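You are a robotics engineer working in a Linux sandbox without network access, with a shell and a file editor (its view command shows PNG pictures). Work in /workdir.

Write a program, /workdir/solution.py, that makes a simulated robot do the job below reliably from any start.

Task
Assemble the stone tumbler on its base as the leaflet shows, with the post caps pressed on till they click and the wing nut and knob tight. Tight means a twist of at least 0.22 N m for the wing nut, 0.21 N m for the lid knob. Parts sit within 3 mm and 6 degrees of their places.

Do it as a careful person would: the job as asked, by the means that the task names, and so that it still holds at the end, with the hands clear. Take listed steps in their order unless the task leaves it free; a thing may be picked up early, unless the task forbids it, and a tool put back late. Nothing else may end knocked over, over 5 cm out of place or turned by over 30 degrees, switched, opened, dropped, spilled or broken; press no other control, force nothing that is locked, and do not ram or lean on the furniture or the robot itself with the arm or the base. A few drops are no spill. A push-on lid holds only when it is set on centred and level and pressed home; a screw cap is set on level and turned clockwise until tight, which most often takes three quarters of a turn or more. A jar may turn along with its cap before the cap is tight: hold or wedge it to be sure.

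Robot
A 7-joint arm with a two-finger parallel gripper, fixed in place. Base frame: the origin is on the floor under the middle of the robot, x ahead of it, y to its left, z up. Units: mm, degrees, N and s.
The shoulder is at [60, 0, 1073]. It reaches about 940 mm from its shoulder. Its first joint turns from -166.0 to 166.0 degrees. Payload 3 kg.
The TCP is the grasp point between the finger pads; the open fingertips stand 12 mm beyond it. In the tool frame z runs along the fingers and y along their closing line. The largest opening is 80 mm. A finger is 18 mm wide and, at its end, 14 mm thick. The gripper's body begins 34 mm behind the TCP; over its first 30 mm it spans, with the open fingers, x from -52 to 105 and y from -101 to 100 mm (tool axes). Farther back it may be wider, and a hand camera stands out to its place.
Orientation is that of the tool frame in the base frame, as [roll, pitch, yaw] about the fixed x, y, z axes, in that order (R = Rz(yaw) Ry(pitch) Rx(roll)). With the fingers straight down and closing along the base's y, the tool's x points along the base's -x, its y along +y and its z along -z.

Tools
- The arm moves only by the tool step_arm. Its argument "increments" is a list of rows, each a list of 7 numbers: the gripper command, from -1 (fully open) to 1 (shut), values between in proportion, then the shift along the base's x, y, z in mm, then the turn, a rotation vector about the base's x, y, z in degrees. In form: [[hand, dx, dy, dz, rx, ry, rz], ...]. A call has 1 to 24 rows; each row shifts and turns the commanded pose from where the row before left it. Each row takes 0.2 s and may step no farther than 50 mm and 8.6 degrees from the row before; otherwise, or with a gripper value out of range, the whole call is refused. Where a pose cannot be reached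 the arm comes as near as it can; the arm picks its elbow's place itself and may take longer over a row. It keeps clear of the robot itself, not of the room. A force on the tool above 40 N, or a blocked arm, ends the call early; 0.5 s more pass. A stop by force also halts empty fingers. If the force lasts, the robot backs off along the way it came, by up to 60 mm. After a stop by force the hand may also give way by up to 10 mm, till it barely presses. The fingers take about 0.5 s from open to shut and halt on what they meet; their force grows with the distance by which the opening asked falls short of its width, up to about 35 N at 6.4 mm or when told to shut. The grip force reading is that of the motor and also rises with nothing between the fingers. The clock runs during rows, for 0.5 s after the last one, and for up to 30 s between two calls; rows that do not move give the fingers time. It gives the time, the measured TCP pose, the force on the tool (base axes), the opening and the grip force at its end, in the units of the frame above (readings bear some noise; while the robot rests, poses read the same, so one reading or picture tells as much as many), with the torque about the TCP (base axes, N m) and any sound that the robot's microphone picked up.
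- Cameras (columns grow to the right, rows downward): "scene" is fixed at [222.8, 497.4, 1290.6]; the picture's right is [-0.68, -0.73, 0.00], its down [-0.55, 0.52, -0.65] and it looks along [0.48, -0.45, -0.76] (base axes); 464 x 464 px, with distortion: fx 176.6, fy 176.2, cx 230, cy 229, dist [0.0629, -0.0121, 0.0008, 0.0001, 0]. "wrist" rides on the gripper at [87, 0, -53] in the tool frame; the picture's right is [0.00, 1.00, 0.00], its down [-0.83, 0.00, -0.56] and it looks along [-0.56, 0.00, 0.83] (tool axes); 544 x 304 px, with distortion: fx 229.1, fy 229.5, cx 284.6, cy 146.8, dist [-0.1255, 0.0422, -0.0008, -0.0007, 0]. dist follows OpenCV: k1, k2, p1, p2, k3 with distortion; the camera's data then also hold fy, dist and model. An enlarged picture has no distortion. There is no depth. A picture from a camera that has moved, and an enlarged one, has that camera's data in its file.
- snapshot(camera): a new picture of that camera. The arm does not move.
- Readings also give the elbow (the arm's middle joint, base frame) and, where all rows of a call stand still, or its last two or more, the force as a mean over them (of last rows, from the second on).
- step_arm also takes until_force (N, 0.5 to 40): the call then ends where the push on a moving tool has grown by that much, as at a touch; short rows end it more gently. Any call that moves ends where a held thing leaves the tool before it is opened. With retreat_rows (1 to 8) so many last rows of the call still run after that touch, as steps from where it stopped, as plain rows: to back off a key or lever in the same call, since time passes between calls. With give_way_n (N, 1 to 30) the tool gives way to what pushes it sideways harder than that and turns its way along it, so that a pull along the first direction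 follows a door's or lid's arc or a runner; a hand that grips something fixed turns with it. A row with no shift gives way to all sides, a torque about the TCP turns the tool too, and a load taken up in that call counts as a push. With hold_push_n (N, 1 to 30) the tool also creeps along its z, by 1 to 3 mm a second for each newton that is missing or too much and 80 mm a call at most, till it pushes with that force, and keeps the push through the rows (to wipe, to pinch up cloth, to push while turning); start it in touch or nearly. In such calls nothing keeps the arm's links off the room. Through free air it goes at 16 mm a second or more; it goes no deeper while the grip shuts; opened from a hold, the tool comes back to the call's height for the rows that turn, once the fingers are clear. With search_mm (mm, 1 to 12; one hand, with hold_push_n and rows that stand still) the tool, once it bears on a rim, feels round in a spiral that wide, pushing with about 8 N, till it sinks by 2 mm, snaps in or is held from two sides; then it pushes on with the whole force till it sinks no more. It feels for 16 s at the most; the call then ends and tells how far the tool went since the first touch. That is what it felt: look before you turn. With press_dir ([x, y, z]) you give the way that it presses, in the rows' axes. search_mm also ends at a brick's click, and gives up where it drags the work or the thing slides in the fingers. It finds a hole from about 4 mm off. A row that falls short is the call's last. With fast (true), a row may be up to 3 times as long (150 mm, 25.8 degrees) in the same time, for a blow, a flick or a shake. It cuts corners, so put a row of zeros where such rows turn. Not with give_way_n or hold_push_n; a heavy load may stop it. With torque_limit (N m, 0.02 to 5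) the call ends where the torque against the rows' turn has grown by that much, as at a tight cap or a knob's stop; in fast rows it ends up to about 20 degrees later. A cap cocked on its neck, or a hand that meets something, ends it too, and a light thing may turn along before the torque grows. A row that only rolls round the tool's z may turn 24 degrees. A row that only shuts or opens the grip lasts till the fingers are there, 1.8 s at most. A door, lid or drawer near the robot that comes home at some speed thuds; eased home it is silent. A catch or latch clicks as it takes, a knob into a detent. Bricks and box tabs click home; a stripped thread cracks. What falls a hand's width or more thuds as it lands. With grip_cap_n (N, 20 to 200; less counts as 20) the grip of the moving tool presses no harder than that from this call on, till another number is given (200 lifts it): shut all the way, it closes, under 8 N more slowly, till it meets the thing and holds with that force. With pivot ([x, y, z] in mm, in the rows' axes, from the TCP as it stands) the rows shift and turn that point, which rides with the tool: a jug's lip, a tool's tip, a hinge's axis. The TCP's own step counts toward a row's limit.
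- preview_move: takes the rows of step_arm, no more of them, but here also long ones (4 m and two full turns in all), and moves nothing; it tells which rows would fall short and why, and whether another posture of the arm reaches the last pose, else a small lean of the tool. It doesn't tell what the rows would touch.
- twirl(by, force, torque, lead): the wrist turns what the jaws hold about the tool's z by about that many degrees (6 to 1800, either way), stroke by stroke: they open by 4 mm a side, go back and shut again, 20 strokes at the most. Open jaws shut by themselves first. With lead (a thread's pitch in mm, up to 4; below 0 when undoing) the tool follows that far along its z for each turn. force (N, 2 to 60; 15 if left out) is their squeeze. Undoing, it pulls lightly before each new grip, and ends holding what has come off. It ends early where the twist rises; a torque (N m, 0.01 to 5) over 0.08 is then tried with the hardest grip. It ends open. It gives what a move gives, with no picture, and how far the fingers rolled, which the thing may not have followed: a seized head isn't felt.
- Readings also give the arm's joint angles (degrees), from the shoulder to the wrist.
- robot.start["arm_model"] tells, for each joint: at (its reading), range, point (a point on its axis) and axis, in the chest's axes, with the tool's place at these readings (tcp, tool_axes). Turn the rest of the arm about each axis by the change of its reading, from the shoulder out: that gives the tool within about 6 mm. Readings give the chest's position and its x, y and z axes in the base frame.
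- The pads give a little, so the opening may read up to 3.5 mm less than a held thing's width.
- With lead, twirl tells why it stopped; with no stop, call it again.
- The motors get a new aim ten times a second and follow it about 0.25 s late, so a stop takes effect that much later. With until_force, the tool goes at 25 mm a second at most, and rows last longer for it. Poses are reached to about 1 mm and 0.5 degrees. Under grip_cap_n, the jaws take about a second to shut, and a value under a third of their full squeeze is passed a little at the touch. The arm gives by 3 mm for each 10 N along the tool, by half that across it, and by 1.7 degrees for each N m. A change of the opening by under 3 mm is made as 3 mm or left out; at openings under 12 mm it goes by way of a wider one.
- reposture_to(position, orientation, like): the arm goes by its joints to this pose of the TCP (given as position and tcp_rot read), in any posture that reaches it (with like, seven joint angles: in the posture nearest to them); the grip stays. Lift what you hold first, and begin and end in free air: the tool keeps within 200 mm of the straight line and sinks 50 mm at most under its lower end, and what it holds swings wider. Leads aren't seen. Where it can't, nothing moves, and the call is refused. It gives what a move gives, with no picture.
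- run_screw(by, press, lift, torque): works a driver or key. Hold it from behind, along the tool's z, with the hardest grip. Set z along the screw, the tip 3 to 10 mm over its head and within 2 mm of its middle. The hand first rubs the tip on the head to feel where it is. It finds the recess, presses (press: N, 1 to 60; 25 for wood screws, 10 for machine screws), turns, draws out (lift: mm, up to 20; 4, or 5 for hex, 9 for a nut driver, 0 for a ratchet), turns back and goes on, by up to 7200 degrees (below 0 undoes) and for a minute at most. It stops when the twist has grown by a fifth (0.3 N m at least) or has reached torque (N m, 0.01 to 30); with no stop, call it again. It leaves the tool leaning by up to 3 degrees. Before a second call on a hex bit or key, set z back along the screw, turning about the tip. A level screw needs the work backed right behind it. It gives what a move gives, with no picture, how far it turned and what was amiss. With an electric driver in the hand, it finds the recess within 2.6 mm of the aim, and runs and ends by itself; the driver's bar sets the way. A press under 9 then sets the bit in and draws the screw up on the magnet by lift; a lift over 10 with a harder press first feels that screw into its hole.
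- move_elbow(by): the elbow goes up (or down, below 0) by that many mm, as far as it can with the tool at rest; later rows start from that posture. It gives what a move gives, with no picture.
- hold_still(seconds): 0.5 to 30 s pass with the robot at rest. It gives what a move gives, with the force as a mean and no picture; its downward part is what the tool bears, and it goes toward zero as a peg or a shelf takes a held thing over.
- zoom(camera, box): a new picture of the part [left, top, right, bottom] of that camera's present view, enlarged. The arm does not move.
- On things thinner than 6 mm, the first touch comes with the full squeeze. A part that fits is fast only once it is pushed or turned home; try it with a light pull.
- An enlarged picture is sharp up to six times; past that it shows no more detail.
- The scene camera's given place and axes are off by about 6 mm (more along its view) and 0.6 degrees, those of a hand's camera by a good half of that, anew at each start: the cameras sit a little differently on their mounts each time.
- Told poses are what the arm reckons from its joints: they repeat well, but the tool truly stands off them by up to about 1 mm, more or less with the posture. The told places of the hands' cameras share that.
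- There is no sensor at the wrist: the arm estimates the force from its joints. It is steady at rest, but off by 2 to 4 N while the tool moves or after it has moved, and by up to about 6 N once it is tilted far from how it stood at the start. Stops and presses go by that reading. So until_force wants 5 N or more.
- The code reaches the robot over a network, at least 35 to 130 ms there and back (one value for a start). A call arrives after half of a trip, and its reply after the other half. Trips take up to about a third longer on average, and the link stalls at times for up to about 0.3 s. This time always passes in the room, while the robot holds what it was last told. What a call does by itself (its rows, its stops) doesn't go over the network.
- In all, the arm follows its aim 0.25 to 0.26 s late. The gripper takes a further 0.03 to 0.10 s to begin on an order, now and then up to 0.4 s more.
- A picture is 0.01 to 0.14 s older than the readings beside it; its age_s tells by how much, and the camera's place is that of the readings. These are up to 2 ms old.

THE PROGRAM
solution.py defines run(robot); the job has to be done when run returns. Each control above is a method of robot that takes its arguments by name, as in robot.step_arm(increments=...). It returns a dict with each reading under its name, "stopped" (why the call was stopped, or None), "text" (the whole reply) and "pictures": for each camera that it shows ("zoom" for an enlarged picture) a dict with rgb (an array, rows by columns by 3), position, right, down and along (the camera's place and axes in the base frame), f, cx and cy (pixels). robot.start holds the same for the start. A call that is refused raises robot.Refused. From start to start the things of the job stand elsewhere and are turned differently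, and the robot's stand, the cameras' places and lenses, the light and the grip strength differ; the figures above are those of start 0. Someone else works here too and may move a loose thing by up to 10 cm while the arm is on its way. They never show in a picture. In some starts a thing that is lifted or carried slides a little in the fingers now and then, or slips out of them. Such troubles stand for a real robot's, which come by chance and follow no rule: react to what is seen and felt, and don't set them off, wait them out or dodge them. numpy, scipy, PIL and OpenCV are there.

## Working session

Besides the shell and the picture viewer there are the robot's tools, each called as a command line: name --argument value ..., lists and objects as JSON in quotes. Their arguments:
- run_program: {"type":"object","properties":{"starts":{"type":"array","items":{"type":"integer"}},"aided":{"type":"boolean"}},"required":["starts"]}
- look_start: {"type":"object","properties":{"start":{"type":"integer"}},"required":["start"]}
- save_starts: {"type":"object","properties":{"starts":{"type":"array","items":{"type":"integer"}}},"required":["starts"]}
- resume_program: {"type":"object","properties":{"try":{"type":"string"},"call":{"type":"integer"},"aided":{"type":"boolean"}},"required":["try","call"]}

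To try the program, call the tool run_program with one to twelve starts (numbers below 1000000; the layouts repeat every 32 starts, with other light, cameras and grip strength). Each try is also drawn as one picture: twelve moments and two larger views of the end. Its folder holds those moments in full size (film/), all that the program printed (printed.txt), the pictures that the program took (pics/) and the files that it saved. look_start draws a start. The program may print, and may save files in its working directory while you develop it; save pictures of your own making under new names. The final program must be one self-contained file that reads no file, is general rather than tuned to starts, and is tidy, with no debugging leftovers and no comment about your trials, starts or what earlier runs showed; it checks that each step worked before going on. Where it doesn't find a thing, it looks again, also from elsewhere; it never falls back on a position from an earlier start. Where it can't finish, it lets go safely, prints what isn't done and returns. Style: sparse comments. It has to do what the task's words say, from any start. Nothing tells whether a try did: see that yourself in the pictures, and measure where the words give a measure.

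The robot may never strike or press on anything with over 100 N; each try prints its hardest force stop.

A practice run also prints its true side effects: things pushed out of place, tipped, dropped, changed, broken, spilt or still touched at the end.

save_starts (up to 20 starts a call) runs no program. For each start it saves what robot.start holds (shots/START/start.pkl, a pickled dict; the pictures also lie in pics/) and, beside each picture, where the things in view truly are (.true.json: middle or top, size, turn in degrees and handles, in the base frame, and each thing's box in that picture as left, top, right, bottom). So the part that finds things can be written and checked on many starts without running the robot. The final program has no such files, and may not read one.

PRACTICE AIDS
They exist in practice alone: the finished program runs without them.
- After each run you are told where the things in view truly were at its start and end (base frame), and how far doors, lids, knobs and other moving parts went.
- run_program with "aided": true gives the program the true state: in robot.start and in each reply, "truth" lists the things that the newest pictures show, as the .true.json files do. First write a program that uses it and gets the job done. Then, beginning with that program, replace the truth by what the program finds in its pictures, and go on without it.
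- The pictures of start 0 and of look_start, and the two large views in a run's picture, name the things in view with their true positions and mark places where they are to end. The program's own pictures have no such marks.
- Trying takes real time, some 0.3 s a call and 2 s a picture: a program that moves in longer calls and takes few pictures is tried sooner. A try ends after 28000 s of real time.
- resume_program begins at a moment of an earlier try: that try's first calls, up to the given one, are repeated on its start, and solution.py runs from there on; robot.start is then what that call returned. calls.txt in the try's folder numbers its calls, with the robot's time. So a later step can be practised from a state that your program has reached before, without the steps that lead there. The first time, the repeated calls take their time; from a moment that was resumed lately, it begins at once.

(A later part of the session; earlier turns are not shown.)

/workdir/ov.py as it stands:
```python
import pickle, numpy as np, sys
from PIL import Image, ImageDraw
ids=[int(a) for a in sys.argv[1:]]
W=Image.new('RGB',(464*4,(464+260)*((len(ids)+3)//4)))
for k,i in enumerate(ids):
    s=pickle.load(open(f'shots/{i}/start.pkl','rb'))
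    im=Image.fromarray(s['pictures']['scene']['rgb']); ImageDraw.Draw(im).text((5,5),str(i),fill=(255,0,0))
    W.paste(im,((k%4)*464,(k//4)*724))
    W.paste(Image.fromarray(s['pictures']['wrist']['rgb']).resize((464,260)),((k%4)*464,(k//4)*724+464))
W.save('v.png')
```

View /workdir/v1.png

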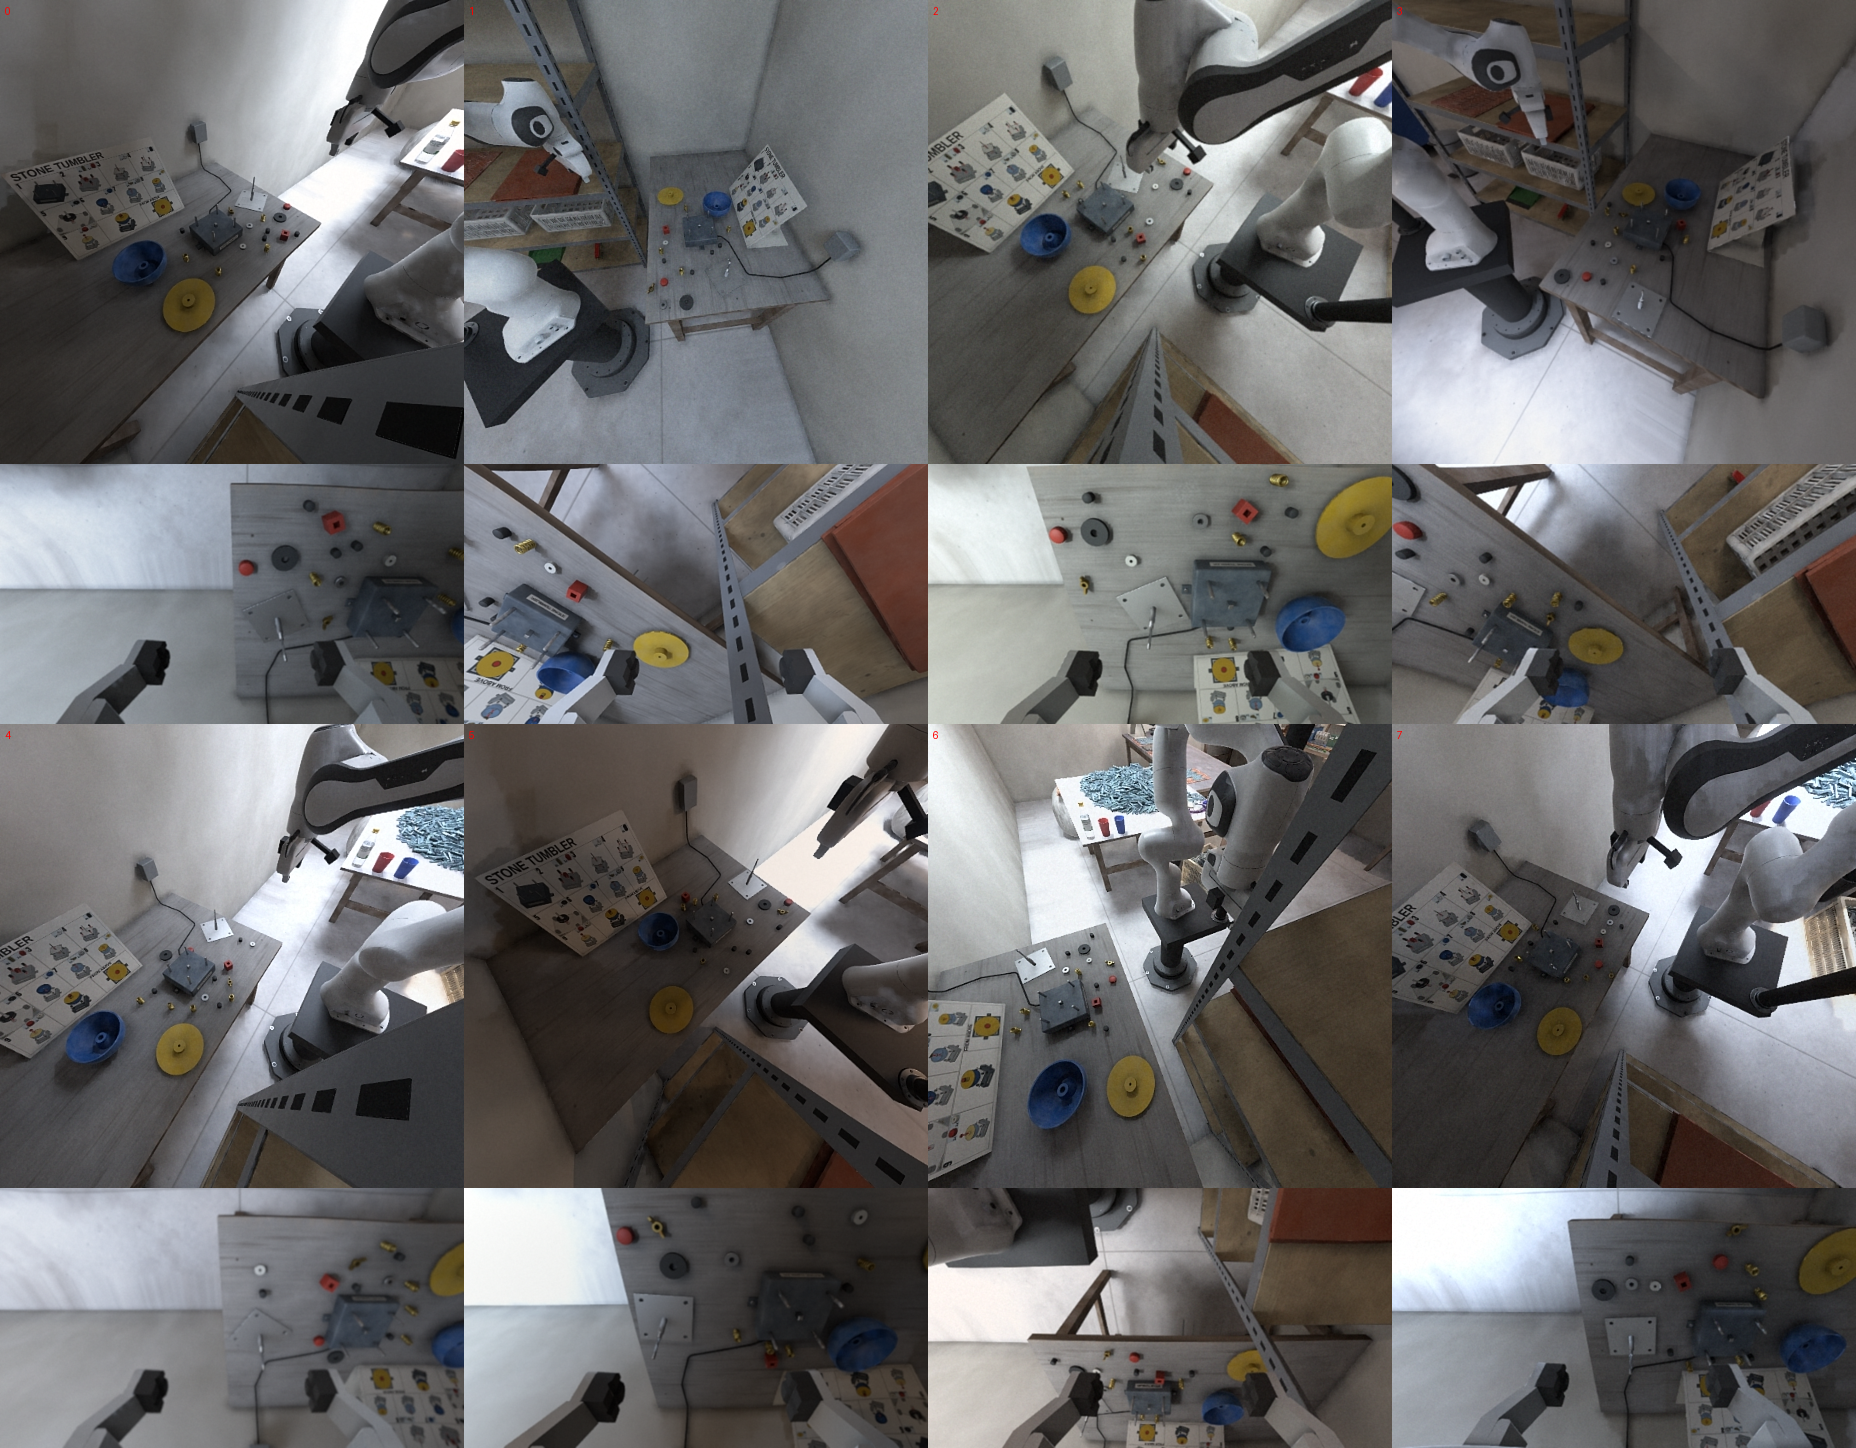

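View /workdir/v.png

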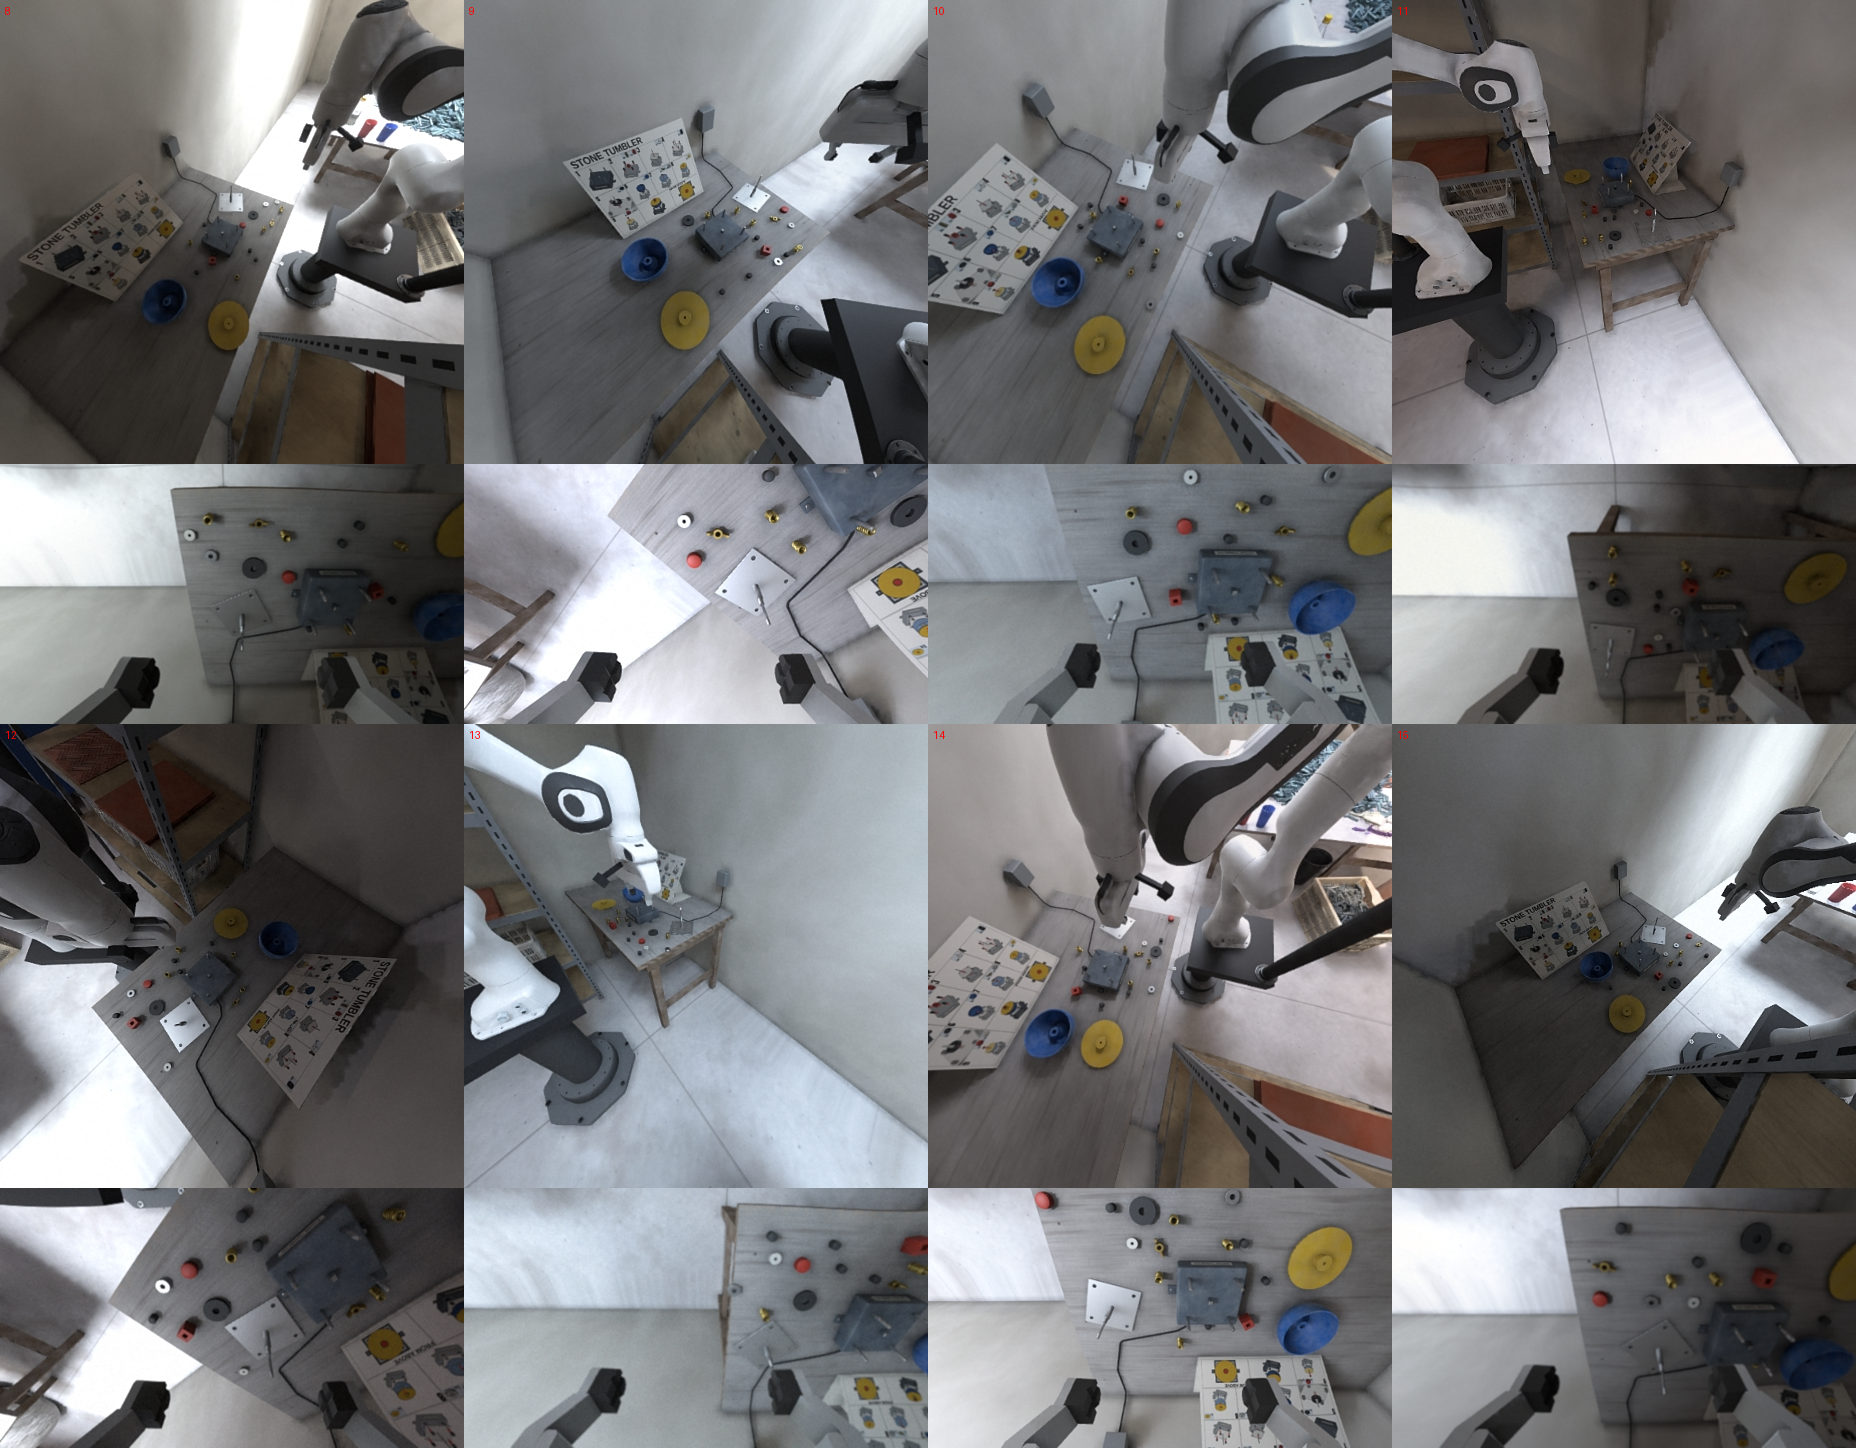

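```bash
cd /workdir; cat > solution.py <<'EOF'
import numpy as np, pickle, os, time
def run(robot):
    print(os.getcwd(), os.listdir('.'), os.path.exists('/workdir/ov.py'), os.cpu_count())
    print([a for a in dir(robot) if not a.startswith('_')])
    for box in ([10,160,87,237],[70,145,147,222],[110,140,187,217],[45,195,122,272],[105,175,182,252]):
        r = robot.zoom(camera='scene', box=box)
        print(r['text'], list(r.keys()))
    t=time.time()
    r = robot.step_arm(increments=[[-1,10,30,0,0,0,0]]*5)
    print(time.time()-t, r['text'], list(r.keys()), list(r['pictures'].keys()), type(r['pictures']))
    t=time.time()
    r = robot.snapshot(camera='wrist')
    print(time.time()-t, r['text'], list(r.keys()), {k:v for k,v in r['pictures']['wrist'].items() if k!='rgb'})
    t=time.time()
    r = robot.hold_still(seconds=0.5)
    print(time.time()-t, r['text'], list(r.keys()))
    t=time.time()
    r = robot.preview_move(increments=[[-1,600,30,0,0,0,0]])
    print(time.time()-t, r)
EOF
```

```text
(no output)
```

run_program --starts '[0]'

```text
start 0: the program ran to its end; ended at 3 s after 9 calls; force stops 0; side effects: none; picture: runs/003_start0/film.png
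truly, at the start (base frame, mm): drive coupling middle [406.0, 40.0, 746.0], turned -154.0 degrees; coil spring middle [524.0, 30.0, 747.0], turned 138.0 degrees; coil spring middle [461.0, 331.0, 747.0], turned 34.0 degrees; coil spring middle [580.0, 379.0, 747.0], turned -102.0 degrees; coil spring middle [413.0, 138.0, 747.0], turned -177.0 degrees; bowl platform middle [648.0, -36.0, 794.0], turned 118.0 degrees; bowl cushion middle [483.0, -38.0, 735.0], turned -90.0 degrees; tumbler bowl middle [634.0, 498.0, 767.0], turned 92.0 degrees; steel spacer middle [539.0, 96.0, 735.0], turned 68.0 degrees; bowl lid middle [447.0, 454.0, 744.0], turned -94.0 degrees; nylon washer middle [483.0, 192.0, 735.0], turned 141.0 degrees; post cap middle [703.0, 317.0, 740.0], turned -6.0 degrees; post cap middle [468.0, 64.0, 740.0], turned -159.0 degrees; post cap middle [452.0, 104.0, 740.0], turned 83.0 degrees; post cap middle [380.0, -7.0, 740.0], turned 79.0 degrees; wing nut middle [655.0, 92.0, 739.0], turned -16.0 degrees
truly, at the end (base frame, mm): drive coupling middle [406.0, 40.0, 746.0], turned -154.0 degrees; coil spring middle [524.0, 30.0, 747.0], turned 138.0 degrees; coil spring middle [461.0, 331.0, 747.0], turned 34.0 degrees; coil spring middle [580.0, 379.0, 747.0], turned -102.0 degrees; coil spring middle [413.0, 138.0, 747.0], turned -177.0 degrees; bowl platform middle [648.0, -36.0, 794.0], turned 118.0 degrees; bowl cushion middle [483.0, -38.0, 735.0], turned -90.0 degrees; tumbler bowl middle [634.0, 498.0, 767.0], turned 92.0 degrees; steel spacer middle [539.0, 96.0, 735.0], turned 68.0 degrees; bowl lid middle [447.0, 454.0, 744.0], turned -94.0 degrees; nylon washer middle [483.0, 192.0, 735.0], turned 141.0 degrees; post cap middle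 [703.0, 317.0, 740.0], turned -6.0 degrees; post cap middle [468.0, 64.0, 740.0], turned -159.0 degrees; post cap middle [452.0, 104.0, 740.0], turned 83.0 degrees; post cap middle [380.0, -7.0, 740.0], turned 79.0 degrees; wing nut middle [655.0, 92.0, 739.0], turned -16.0 degrees
mes; it has an f, cx and cy of its own ['stopped', 'text', '6.15 times; it has an f, cx and cy of its own', 'pictures']
6.11 times; it has an f, cx and cy of its own ['stopped', 'text', '6.11 times; it has an f, cx and cy of its own', 'pictures']
6.15 times; it has an f, cx and cy of its own ['stopped', 'text', '6.15 times; it has an f, cx and cy of its own', 'pictures']
6.06 times; it has an f, cx and cy of its own ['stopped', 'text', '6.06 times; it has an f, cx and cy of its own', 'pictures']
0.815699577331543 t: 2.0
position: [452.4, 26.2, 1038.6]
tcp_rot: [-179.9, -0.1, -180.0]
ft_force: [0.2, 0.2, 1.2]
moment: [0.06, -0.12, -0.13]
finger_gap: 80.0
gripper_force: 0.0
joint angles: [-8.9, -25.4, 12.4, 149.1, 6.3, 56.0, -1.2]
elbow: [1.1, 27.0, 1392.9]
joints allow a turn about the tool's z of: [160.0, -260.0]
chest position: [0.2, -0.1, 1073.1]
chest axes: [[1.0, 0.0001, 0.0], [-0.0001, 1.0, 0.0], [0.0, 0.0, 1.0]] ['stopped', 'text', 't', 'position', 'tcp_rot', 'ft_force', 'moment', 'finger_gap', 'gripper_force', 'joint angles', 'elbow', "joints allow a turn about the tool's z of", 'chest position', 'chest axes', 'pictures'] [] <class 'dict'>
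0.5774435997009277 taken ['stopped', 'text', 'taken', 'pictures'] {'position': array([ 365.7,   25.4, 1092. ]), 'right': array([ 3.e-04,  1.e+00, -7.e-04]), 'down': array([8.280e-01, 1.000e-04, 5.608e-01]), 'along': array([ 5.608e-01, -8.000e-04, -8.280e-01]), 'f': 229.1, 'cx': 284.6, 'cy': 146.8, 'fy': 229.5, 'dist': array([-0.1255,  0.0422, -0.0008, -0.0007,  0.    ]), 'model': 'radial', 'age_s': 0.044}
0.4832782745361328 t: 3.0
position: [452.3, 25.8, 1038.7]
tcp_rot: [180.0, -0.1, -180.0]
ft_force: [0.2, 0.2, 1.2]
mean force: [0.14, 0.2, 1.18]
moment: [0.05, -0.13, -0.13]
finger_gap: 80.0
gripper_force: 0.0
joint angles: [-8.9, -25.4, 12.3, 149.2, 6.3, 56.0, -1.4]
elbow: [1.1, 27.0, 1392.9]
chest position: [0.2, -0.1, 1073.1]
chest axes: [[1.0, 0.0, 0.0], [0.0, 1.0, 0.0], [0.0, 0.0, 1.0]] ['stopped', 'text', 't', 'position', 'tcp_rot', 'ft_force', 'mean force', 'moment', 'finger_gap', 'gripper_force', 'joint angles', 'elbow', 'chest position', 'chest axes', 'pictures']
0.5900652408599854 {'stopped': None, 'text': 'would fall short: row 1 (row 1: the arm is stretched; short by 208.0 mm and 0.0 degrees; no clear posture reaches the last pose from here)', 'would fall short': 'row 1 (row 1: the arm is stretched; short by 208.0 mm and 0.0 degrees; no clear posture reaches the last pose from here)', 'pictures': {}}
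```

```bash
cd /workdir; head -5 runs/003_start0/printed.txt | cut -c1-600; cat > mont.py <<'EOF'
import sys, numpy as np
from PIL import Image, ImageDraw
def mont(files, cols=3, w=600, out='/workdir/v.png', gam=True):
    ims=[]
    for f in files:
        im=Image.open(f).convert('RGB') if isinstance(f,str) else Image.fromarray(f)
        if gam:
            a=np.asarray(im).astype(float)/255
            a=(a/max(np.percentile(a,99.5),0.05)).clip(0,1)**0.8
            im=Image.fromarray((a*255).astype('uint8'))
        im=im.resize((w,int(w*im.height/im.width)),Image.LANCZOS)
        if isinstance(f,str): ImageDraw.Draw(im).text((4,4),f.split('/')[-1],fill=(255,0,0))
        ims.append(im)
    rows=[ims[i:i+cols] for i in range(0,len(ims),cols)]
    H=sum(max(i.height for i in r) for r in rows)
    W=Image.new('RGB',(w*min(cols,len(ims)),H)); y=0
    for r in rows:
        for k,i in enumerate(r): W.paste(i,(k*w,y))
        y+=max(i.height for i in r)
    W.save(out)
if __name__=='__main__':
    mont(sys.argv[3:],int(sys.argv[1]),int(sys.argv[2]))
EOF
python3 mont.py 3 620 runs/003_start0/pics/00[1-5]_zoom.png
```

```text
/workdir/runs/003_start0 ['.link', 'solution.py', 'printed.txt', 'pics'] True 2
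['Refused', 'start']
6.24 times; it has an f, cx and cy of its own ['stopped', 'text', '6.24 times; it has an f, cx and cy of its own', 'pictures']
6.15 times; it has an f, cx and cy of its own ['stopped', 'text', '6.15 times; it has an f, cx and cy of its own', 'pictures']
6.11 times; it has an f, cx and cy of its own ['stopped', 'text', '6.11 times; it has an f, cx and cy of its own', 'pictures']
```

View /workdir/v.png

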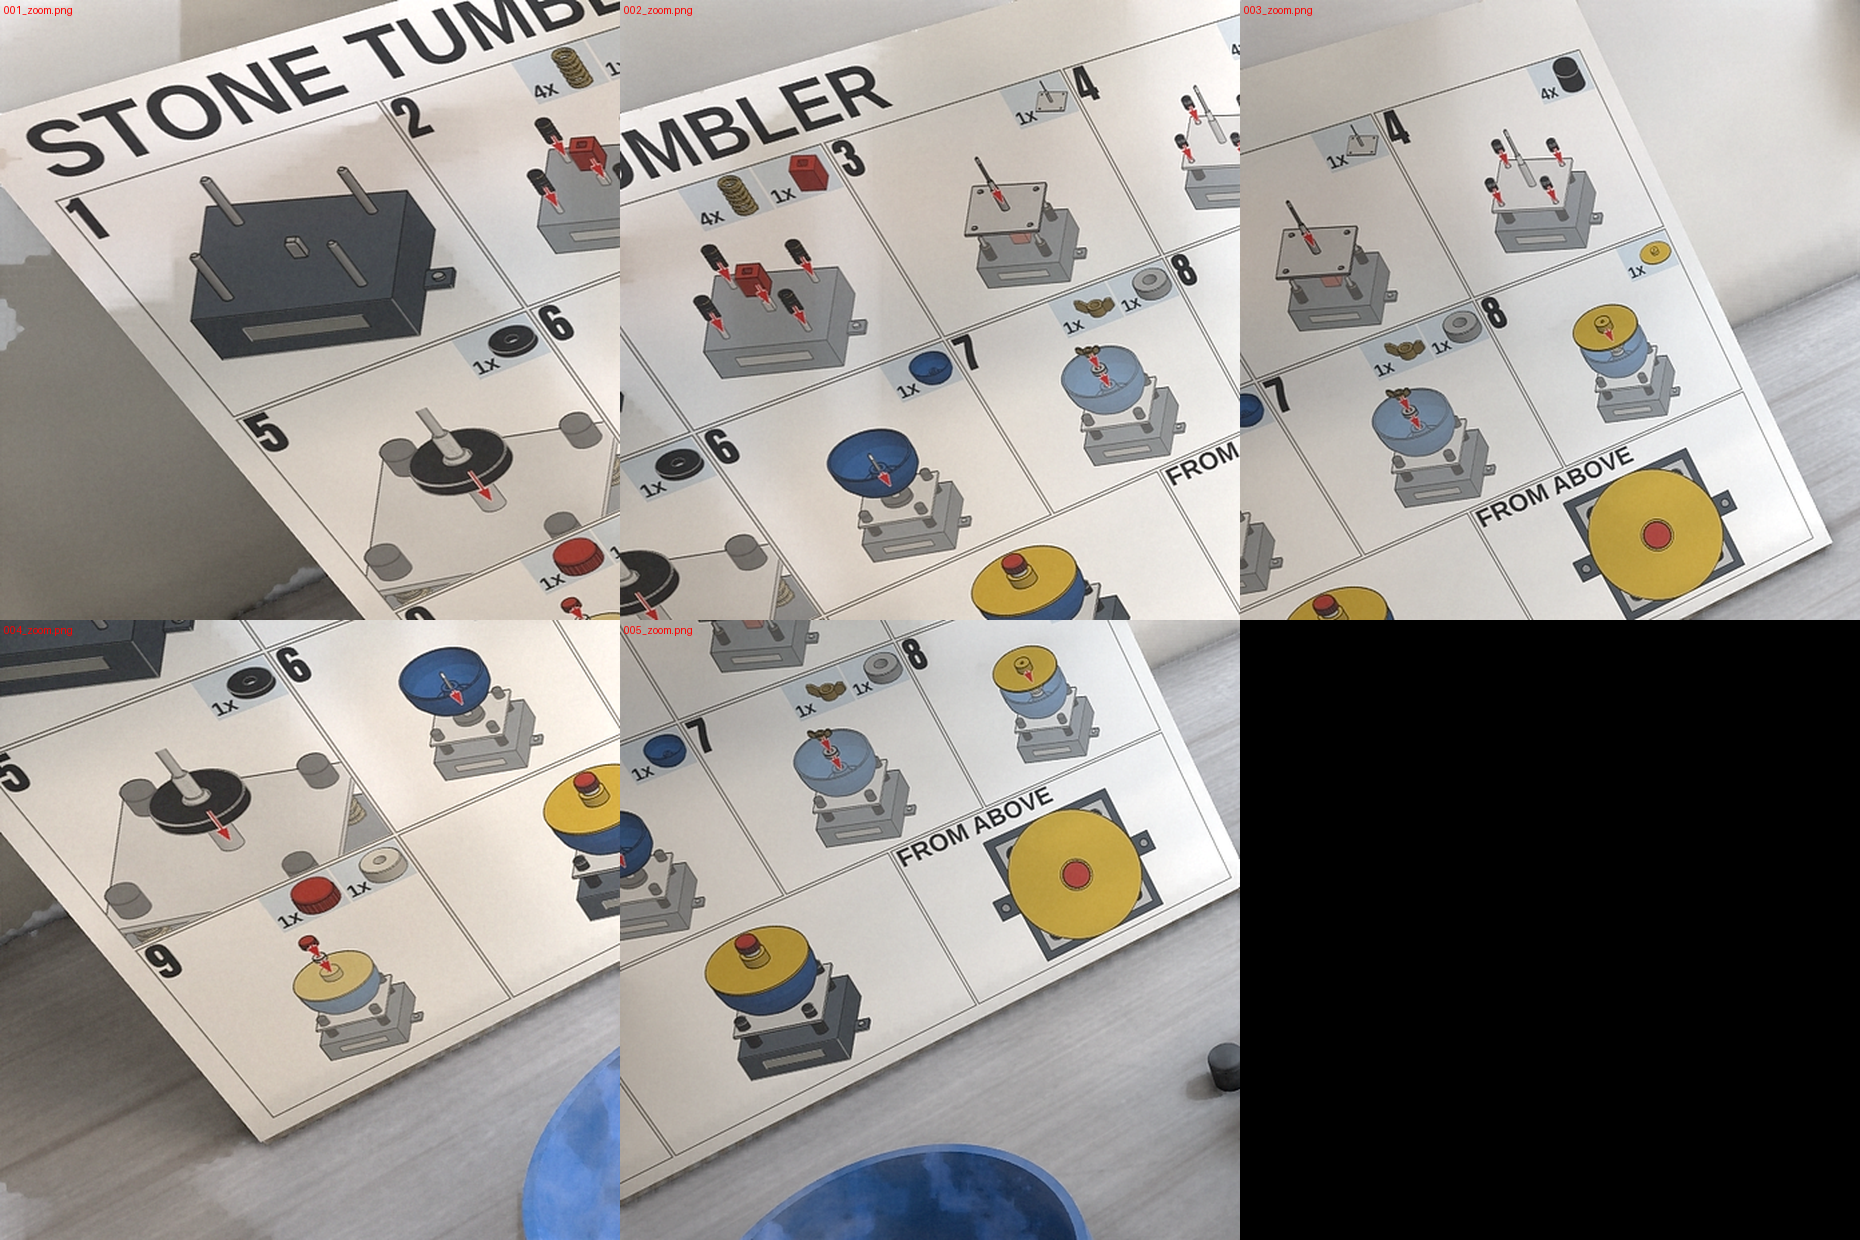

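```bash
cd /workdir
cat > dev.py <<'EOF'
import numpy as np, cv2, json, pickle
from scipy.spatial.transform import Rotation as Rot
def down(yaw, tilt=0.):
    return Rot.from_euler('z',yaw,degrees=True).as_matrix()@np.diag([-1.,1,-1])@Rot.from_euler('y',tilt,degrees=True).as_matrix()
class Cam:
    def __init__(s,d):
        s.p=np.array(d['position'],float); R=np.array([d['right'],d['down'],d['along']],float).T
        u,_,v=np.linalg.svd(R); s.R=u@v
        s.f=d['f']; s.fy=d.get('fy',s.f); s.cx=d['cx']; s.cy=d['cy']; s.dist=np.array(d.get('dist',[0]*5),float); s.rgb=d.get('rgb')
    def proj(s,P):
        q=(np.asarray(P,float)-s.p)@s.R; x=q[...,0]/q[...,2]; y=q[...,1]/q[...,2]
        k1,k2,p1,p2,k3=s.dist; r=x*x+y*y; g=1+r*(k1+r*(k2+r*k3))
        return np.stack([s.cx+s.f*(x*g+2*p1*x*y+p2*(r+2*x*x)), s.cy+s.fy*(y*g+p1*(r+2*y*y)+2*p2*x*y)],-1)
    def ray(s,uv):
        uv=np.asarray(uv,float); K=np.array([[s.f,0,s.cx],[0,s.fy,s.cy],[0,0,1]])
        n=cv2.undistortPoints(uv.reshape(-1,1,2),K,s.dist).reshape(uv.shape)
        return np.concatenate([n,np.ones(n.shape[:-1]+(1,))],-1)@s.R.T
    def hit(s,uv,z):
        d=s.ray(uv); return s.p+d*((z-s.p[2])/d[...,2])[...,None]
def load(path):
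    from PIL import Image
    d=json.load(open(path[:-4]+'.json')); d['rgb']=np.asarray(Image.open(path).convert('RGB')); return Cam(d)
class Arm:
    def __init__(s,robot):
        s.r=robot; s.take(robot.start); s.g=-1.
    def take(s,r):
        s.last=r; s.p=np.array(r['position']); s.R=Rot.from_euler('xyz',r['tcp_rot'],degrees=True).as_matrix(); return r
    def go(s,p=None,R=None,step=40,rstep=8,hold=1,**kw):
        p=s.p if p is None else np.array(p,float); R=s.R if R is None else R
        d=p-s.p; w=Rot.from_matrix(R@s.R.T).as_rotvec(degrees=True)
        n=int(max(1,np.ceil(np.linalg.norm(d)/step),np.ceil(np.linalg.norm(w)/rstep)))
        rows=[[s.g,*(d/n),*(w/n)]]*n+[[s.g,0,0,0,0,0,0]]*hold
        for i in range(0,len(rows),24):
            r=s.take(s.r.step_arm(increments=[[float(v) for v in x] for x in rows[i:i+24]],**kw))
            if r['stopped']: print('STOP',r['stopped']); break
        return r
    def grip(s,g,n=3,**kw):
        s.g=g; return s.take(s.r.step_arm(increments=[[g,0,0,0,0,0,0]]*n,**kw))
    def wcam(s):
        Rm=np.array([[0,1,0],[-0.828,0,-0.5609],[-0.5609,0,0.828]]).T; R=s.R@Rm
        return Cam(dict(position=s.p+s.R@[87,0,-53],right=R[:,0],down=R[:,1],along=R[:,2],f=229.1,fy=229.5,cx=284.6,cy=146.8,dist=[-0.1255,0.0422,-0.0008,-0.0007,0]))
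    def zoom(s,P,half,cam=None,name='wrist'):
        c=cam or s.wcam(); uv=c.proj(P); h=half*c.f/((np.array(P)-c.p)@c.R[:,2]); a=544/304 if name=='wrist' else 1
        return Cam(s.r.zoom(camera=name,box=[float(v) for v in (uv[0]-h*a,uv[1]-h,uv[0]+h*a,uv[1]+h)])['pictures']['zoom'])
EOF
cat > solution.py <<'EOF'
import sys; sys.path.insert(0,'/workdir')
from dev import *
def run(robot):
    a=Arm(robot); sc=Cam(robot.start['pictures']['scene'])
    def view(P,half,yaw,z=900,ang=34):
        P=np.array(P,float); R=down(yaw); h=z+53-P[2]
        d=h*np.tan(np.radians(ang))-87
        r=a.go([*(P+R[:,0]*d)[:2],z],R,hold=2); print(P,yaw,r['position'],r['joint angles'],r['ft_force'])
        return a.zoom(P,half)
    B=[615,215,800]
    for yaw in (0,60,120,-60):
        view(B,95,yaw,z=940)
        robot.snapshot(camera='wrist')
    for yaw in (0,80):
        view([648,-36,780],90,yaw,z=920)
    view([648,-36,830],40,0,z=900,ang=50)
    view([648,-36,770],45,0,z=900,ang=45)
    for P,h in [([406,40,746],30),([524,30,747],28),([483,-38,735],30),([539,96,735],25),([483,192,735],25),([468,64,740],25),([655,92,739],28),([497,-105,740],30),([447,454,744],75),([634,498,767],80)]:
        for yaw in (0,70):
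            view(P,h,yaw,z=890)
    a.go([500,300,900],down(0))
    a.zoom(a.p+[0,0,50],130,sc,'scene')
    a.go([500,300,900],down(45))
    a.zoom(a.p+[0,0,50],130,sc,'scene')
    a.go([500,300,900],down(-45))
    a.zoom(a.p+[0,0,50],130,sc,'scene')
    for g in (-1,-0.5,0,0.5,1):
        r=a.grip(g); print(g,r['finger_gap'],r['gripper_force'])
        robot.zoom(camera='wrist',box=[150,160,420,304])
EOF
```

```text
(no output)
```

run_program --starts '[0]' --aided true

```text
start 0: the program ran to its end; ended at 96 s after 77 calls; force stops 0; side effects: none; picture: runs/004_start0/film.png
truly, at the start (base frame, mm): drive coupling middle [406.0, 40.0, 746.0], turned -154.0 degrees; coil spring middle [524.0, 30.0, 747.0], turned 138.0 degrees; coil spring middle [461.0, 331.0, 747.0], turned 34.0 degrees; coil spring middle [580.0, 379.0, 747.0], turned -102.0 degrees; coil spring middle [413.0, 138.0, 747.0], turned -177.0 degrees; bowl platform middle [648.0, -36.0, 794.0], turned 118.0 degrees; bowl cushion middle [483.0, -38.0, 735.0], turned -90.0 degrees; tumbler bowl middle [634.0, 498.0, 767.0], turned 92.0 degrees; steel spacer middle [539.0, 96.0, 735.0], turned 68.0 degrees; bowl lid middle [447.0, 454.0, 744.0], turned -94.0 degrees; nylon washer middle [483.0, 192.0, 735.0], turned 141.0 degrees; post cap middle [703.0, 317.0, 740.0], turned -6.0 degrees; post cap middle [468.0, 64.0, 740.0], turned -159.0 degrees; post cap middle [452.0, 104.0, 740.0], turned 83.0 degrees; post cap middle [380.0, -7.0, 740.0], turned 79.0 degrees; wing nut middle [655.0, 92.0, 739.0], turned -16.0 degrees
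truly, at the end (base frame, mm): drive coupling middle [406.0, 40.0, 746.0], turned -154.0 degrees; coil spring middle [524.0, 30.0, 747.0], turned 138.0 degrees; coil spring middle [461.0, 331.0, 747.0], turned 34.0 degrees; coil spring middle [580.0, 379.0, 747.0], turned -102.0 degrees; coil spring middle [413.0, 138.0, 747.0], turned -177.0 degrees; bowl platform middle [648.0, -36.0, 794.0], turned 118.0 degrees; bowl cushion middle [483.0, -38.0, 735.0], turned -90.0 degrees; tumbler bowl middle [634.0, 498.0, 767.0], turned 92.0 degrees; steel spacer middle [539.0, 96.0, 735.0], turned 68.0 degrees; bowl lid middle [447.0, 454.0, 744.0], turned -94.0 degrees; nylon washer middle [483.0, 192.0, 735.0], turned 141.0 degrees; post cap middle [703.0, 317.0, 740.0], turned -6.0 degrees; post cap middle [468.0, 64.0, 740.0], turned -159.0 degrees; post cap middle [452.0, 104.0, 740.0], turned 83.0 degrees; post cap middle [380.0, -7.0, 740.0], turned 79.0 degrees; lid knob middle [504.0, -116.0, 739.0], turned -39.0 degrees
]
[648. -36. 780.] 0 [604.5, -36.6, 919.8] [-10.3, 12.0, 6.5, 127.5, -2.4, 40.8, -2.1] [0.1, 0.0, 1.2]
[648. -36. 780.] 80 [641.4, -78.3, 919.9] [-24.1, 18.6, 16.9, 118.6, -7.5, 43.9, -82.5] [0.5, 0.6, 1.1]
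[648. -36. 830.] 0 [588.0, -36.4, 899.6] [-11.7, 11.9, 7.7, 131.5, -3.0, 36.5, -2.2] [-0.5, 0.6, -0.6]
[648. -36. 770.] 0 [551.8, -35.4, 900.0] [-12.0, 7.0, 7.7, 138.6, -2.0, 34.5, -2.3] [1.5, 1.5, 1.1]
[406.  40. 746.] 0 [360.8, 39.4, 889.1] [-2.1, -21.3, 12.5, 173.0, 9.9, 28.4, 0.7] [0.6, 0.7, 0.8]
[406.  40. 746.] 70 [390.5, -2.6, 890.9] [4.4, -16.4, -5.9, 168.6, -3.6, 27.5, -68.1] [2.1, 0.4, 0.3]
[524.  30. 747.] 0 [478.4, 30.6, 890.0] [-0.2, -1.9, 4.4, 152.6, 0.5, 29.4, 3.9] [0.7, 0.3, -0.1]
[524.  30. 747.] 70 [508.0, -13.3, 889.6] [-3.0, 2.2, 1.3, 147.3, 0.2, 30.6, -71.9] [0.0, 0.6, 1.1]
[483. -38. 735.] 0 [429.8, -37.9, 889.9] [-7.5, -9.2, 1.8, 161.5, 0.8, 27.4, -6.5] [1.1, 1.2, 0.3]
[483. -38. 735.] 70 [465.2, -88.1, 889.9] [-4.9, -2.7, -7.5, 153.6, -0.8, 29.0, -81.4] [1.4, 0.3, 0.1]
[539.  96. 735.] 0 [485.6, 96.9, 889.7] [5.3, 0.6, 7.5, 149.3, 0.1, 30.3, 12.6] [0.3, 0.8, -0.4]
[539.  96. 735.] 70 [521.1, 45.3, 890.2] [-0.3, 4.2, 5.8, 144.5, -0.6, 31.3, -64.2] [0.4, 0.4, 1.3]
[483. 192. 735.] 0 [429.0, 191.8, 890.4] [11.1, -2.6, 16.6, 153.3, 1.3, 29.2, 26.9] [-0.4, 0.7, 0.4]
[483. 192. 735.] 70 [464.9, 142.8, 889.8] [8.7, -0.5, 10.7, 150.8, -0.1, 29.7, -50.6] [-0.1, 1.1, 0.4]
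[468.  64. 740.] 0 [417.7, 62.9, 889.7] [1.0, -10.6, 9.9, 162.9, 4.1, 27.3, 7.1] [-0.1, 0.4, -0.1]
[468.  64. 740.] 70 [451.2, 17.6, 889.8] [4.5, -6.0, -2.0, 157.7, -0.3, 28.3, -67.1] [0.2, 1.5, 0.3]
[655.  92. 739.] 0 [603.8, 92.0, 889.6] [8.4, 16.1, 1.2, 126.8, -0.4, 37.2, 9.6] [-0.5, 0.6, 0.5]
[655.  92. 739.] 70 [639.0, 44.4, 890.0] [-5.3, 20.2, 9.8, 120.8, -5.3, 39.2, -62.0] [0.0, 1.1, 0.6]
[ 497. -105.  740.] 0 [446.9, -105.0, 889.8] [-12.5, -4.6, -2.7, 156.0, -1.4, 28.6, -13.8] [-0.2, 1.4, -0.1]
[ 497. -105.  740.] 70 [480.0, -151.9, 889.9] [-13.0, 2.0, -6.8, 147.3, 0.5, 31.1, -90.4] [-0.6, 1.8, 0.1]
[447. 454. 744.] 0 [400.2, 454.6, 889.7] [29.4, 20.1, 24.0, 123.1, -13.2, 39.4, 62.3] [0.0, -0.1, -0.7]
[447. 454. 744.] 70 [431.5, 409.8, 889.8] [12.0, 20.2, 35.8, 125.9, -19.0, 39.3, -8.7] [0.0, 1.0, 0.9]
[634. 498. 767.] 0 [601.7, 497.4, 889.6] [30.2, 46.2, 16.8, 78.3, -14.3, 57.6, 49.4] [0.9, 1.2, 0.4]
[634. 498. 767.] 70 [623.7, 469.0, 889.7] [19.7, 48.1, 27.5, 78.7, -23.6, 58.8, -18.0] [-0.7, 0.0, 0.2]
-1 80.0 0.1
-0.5 60.0 0.1
0 40.0 0.0
0.5 20.0 0.0
1 0.0 27.3
```

```bash
cd /workdir; ls runs/004_start0/pics/*.png | wc -l; ls runs/004_start0/pics/*.png | tr '\n' ' ' | sed 's#runs/004_start0/pics/##g'; python3 mont.py 3 620 $(ls runs/004_start0/pics/*_zoom.png | head -18)
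```

```text
42
000_scene.png 000_wrist.png 002_zoom.png 003_wrist.png 006_zoom.png 007_wrist.png 009_zoom.png 010_wrist.png 014_zoom.png 015_wrist.png 017_zoom.png 020_zoom.png 022_zoom.png 024_zoom.png 027_zoom.png 029_zoom.png 032_zoom.png 034_zoom.png 037_zoom.png 039_zoom.png 042_zoom.png 044_zoom.png 047_zoom.png 049_zoom.png 052_zoom.png 054_zoom.png 057_zoom.png 059_zoom.png 062_zoom.png 064_zoom.png 067_zoom.png 069_zoom.png 072_zoom.png 074_zoom.png 077_zoom.png 079_zoom.png 082_zoom.png 084_zoom.png 086_zoom.png 088_zoom.png 091_zoom.png 093_zoom.png 
```

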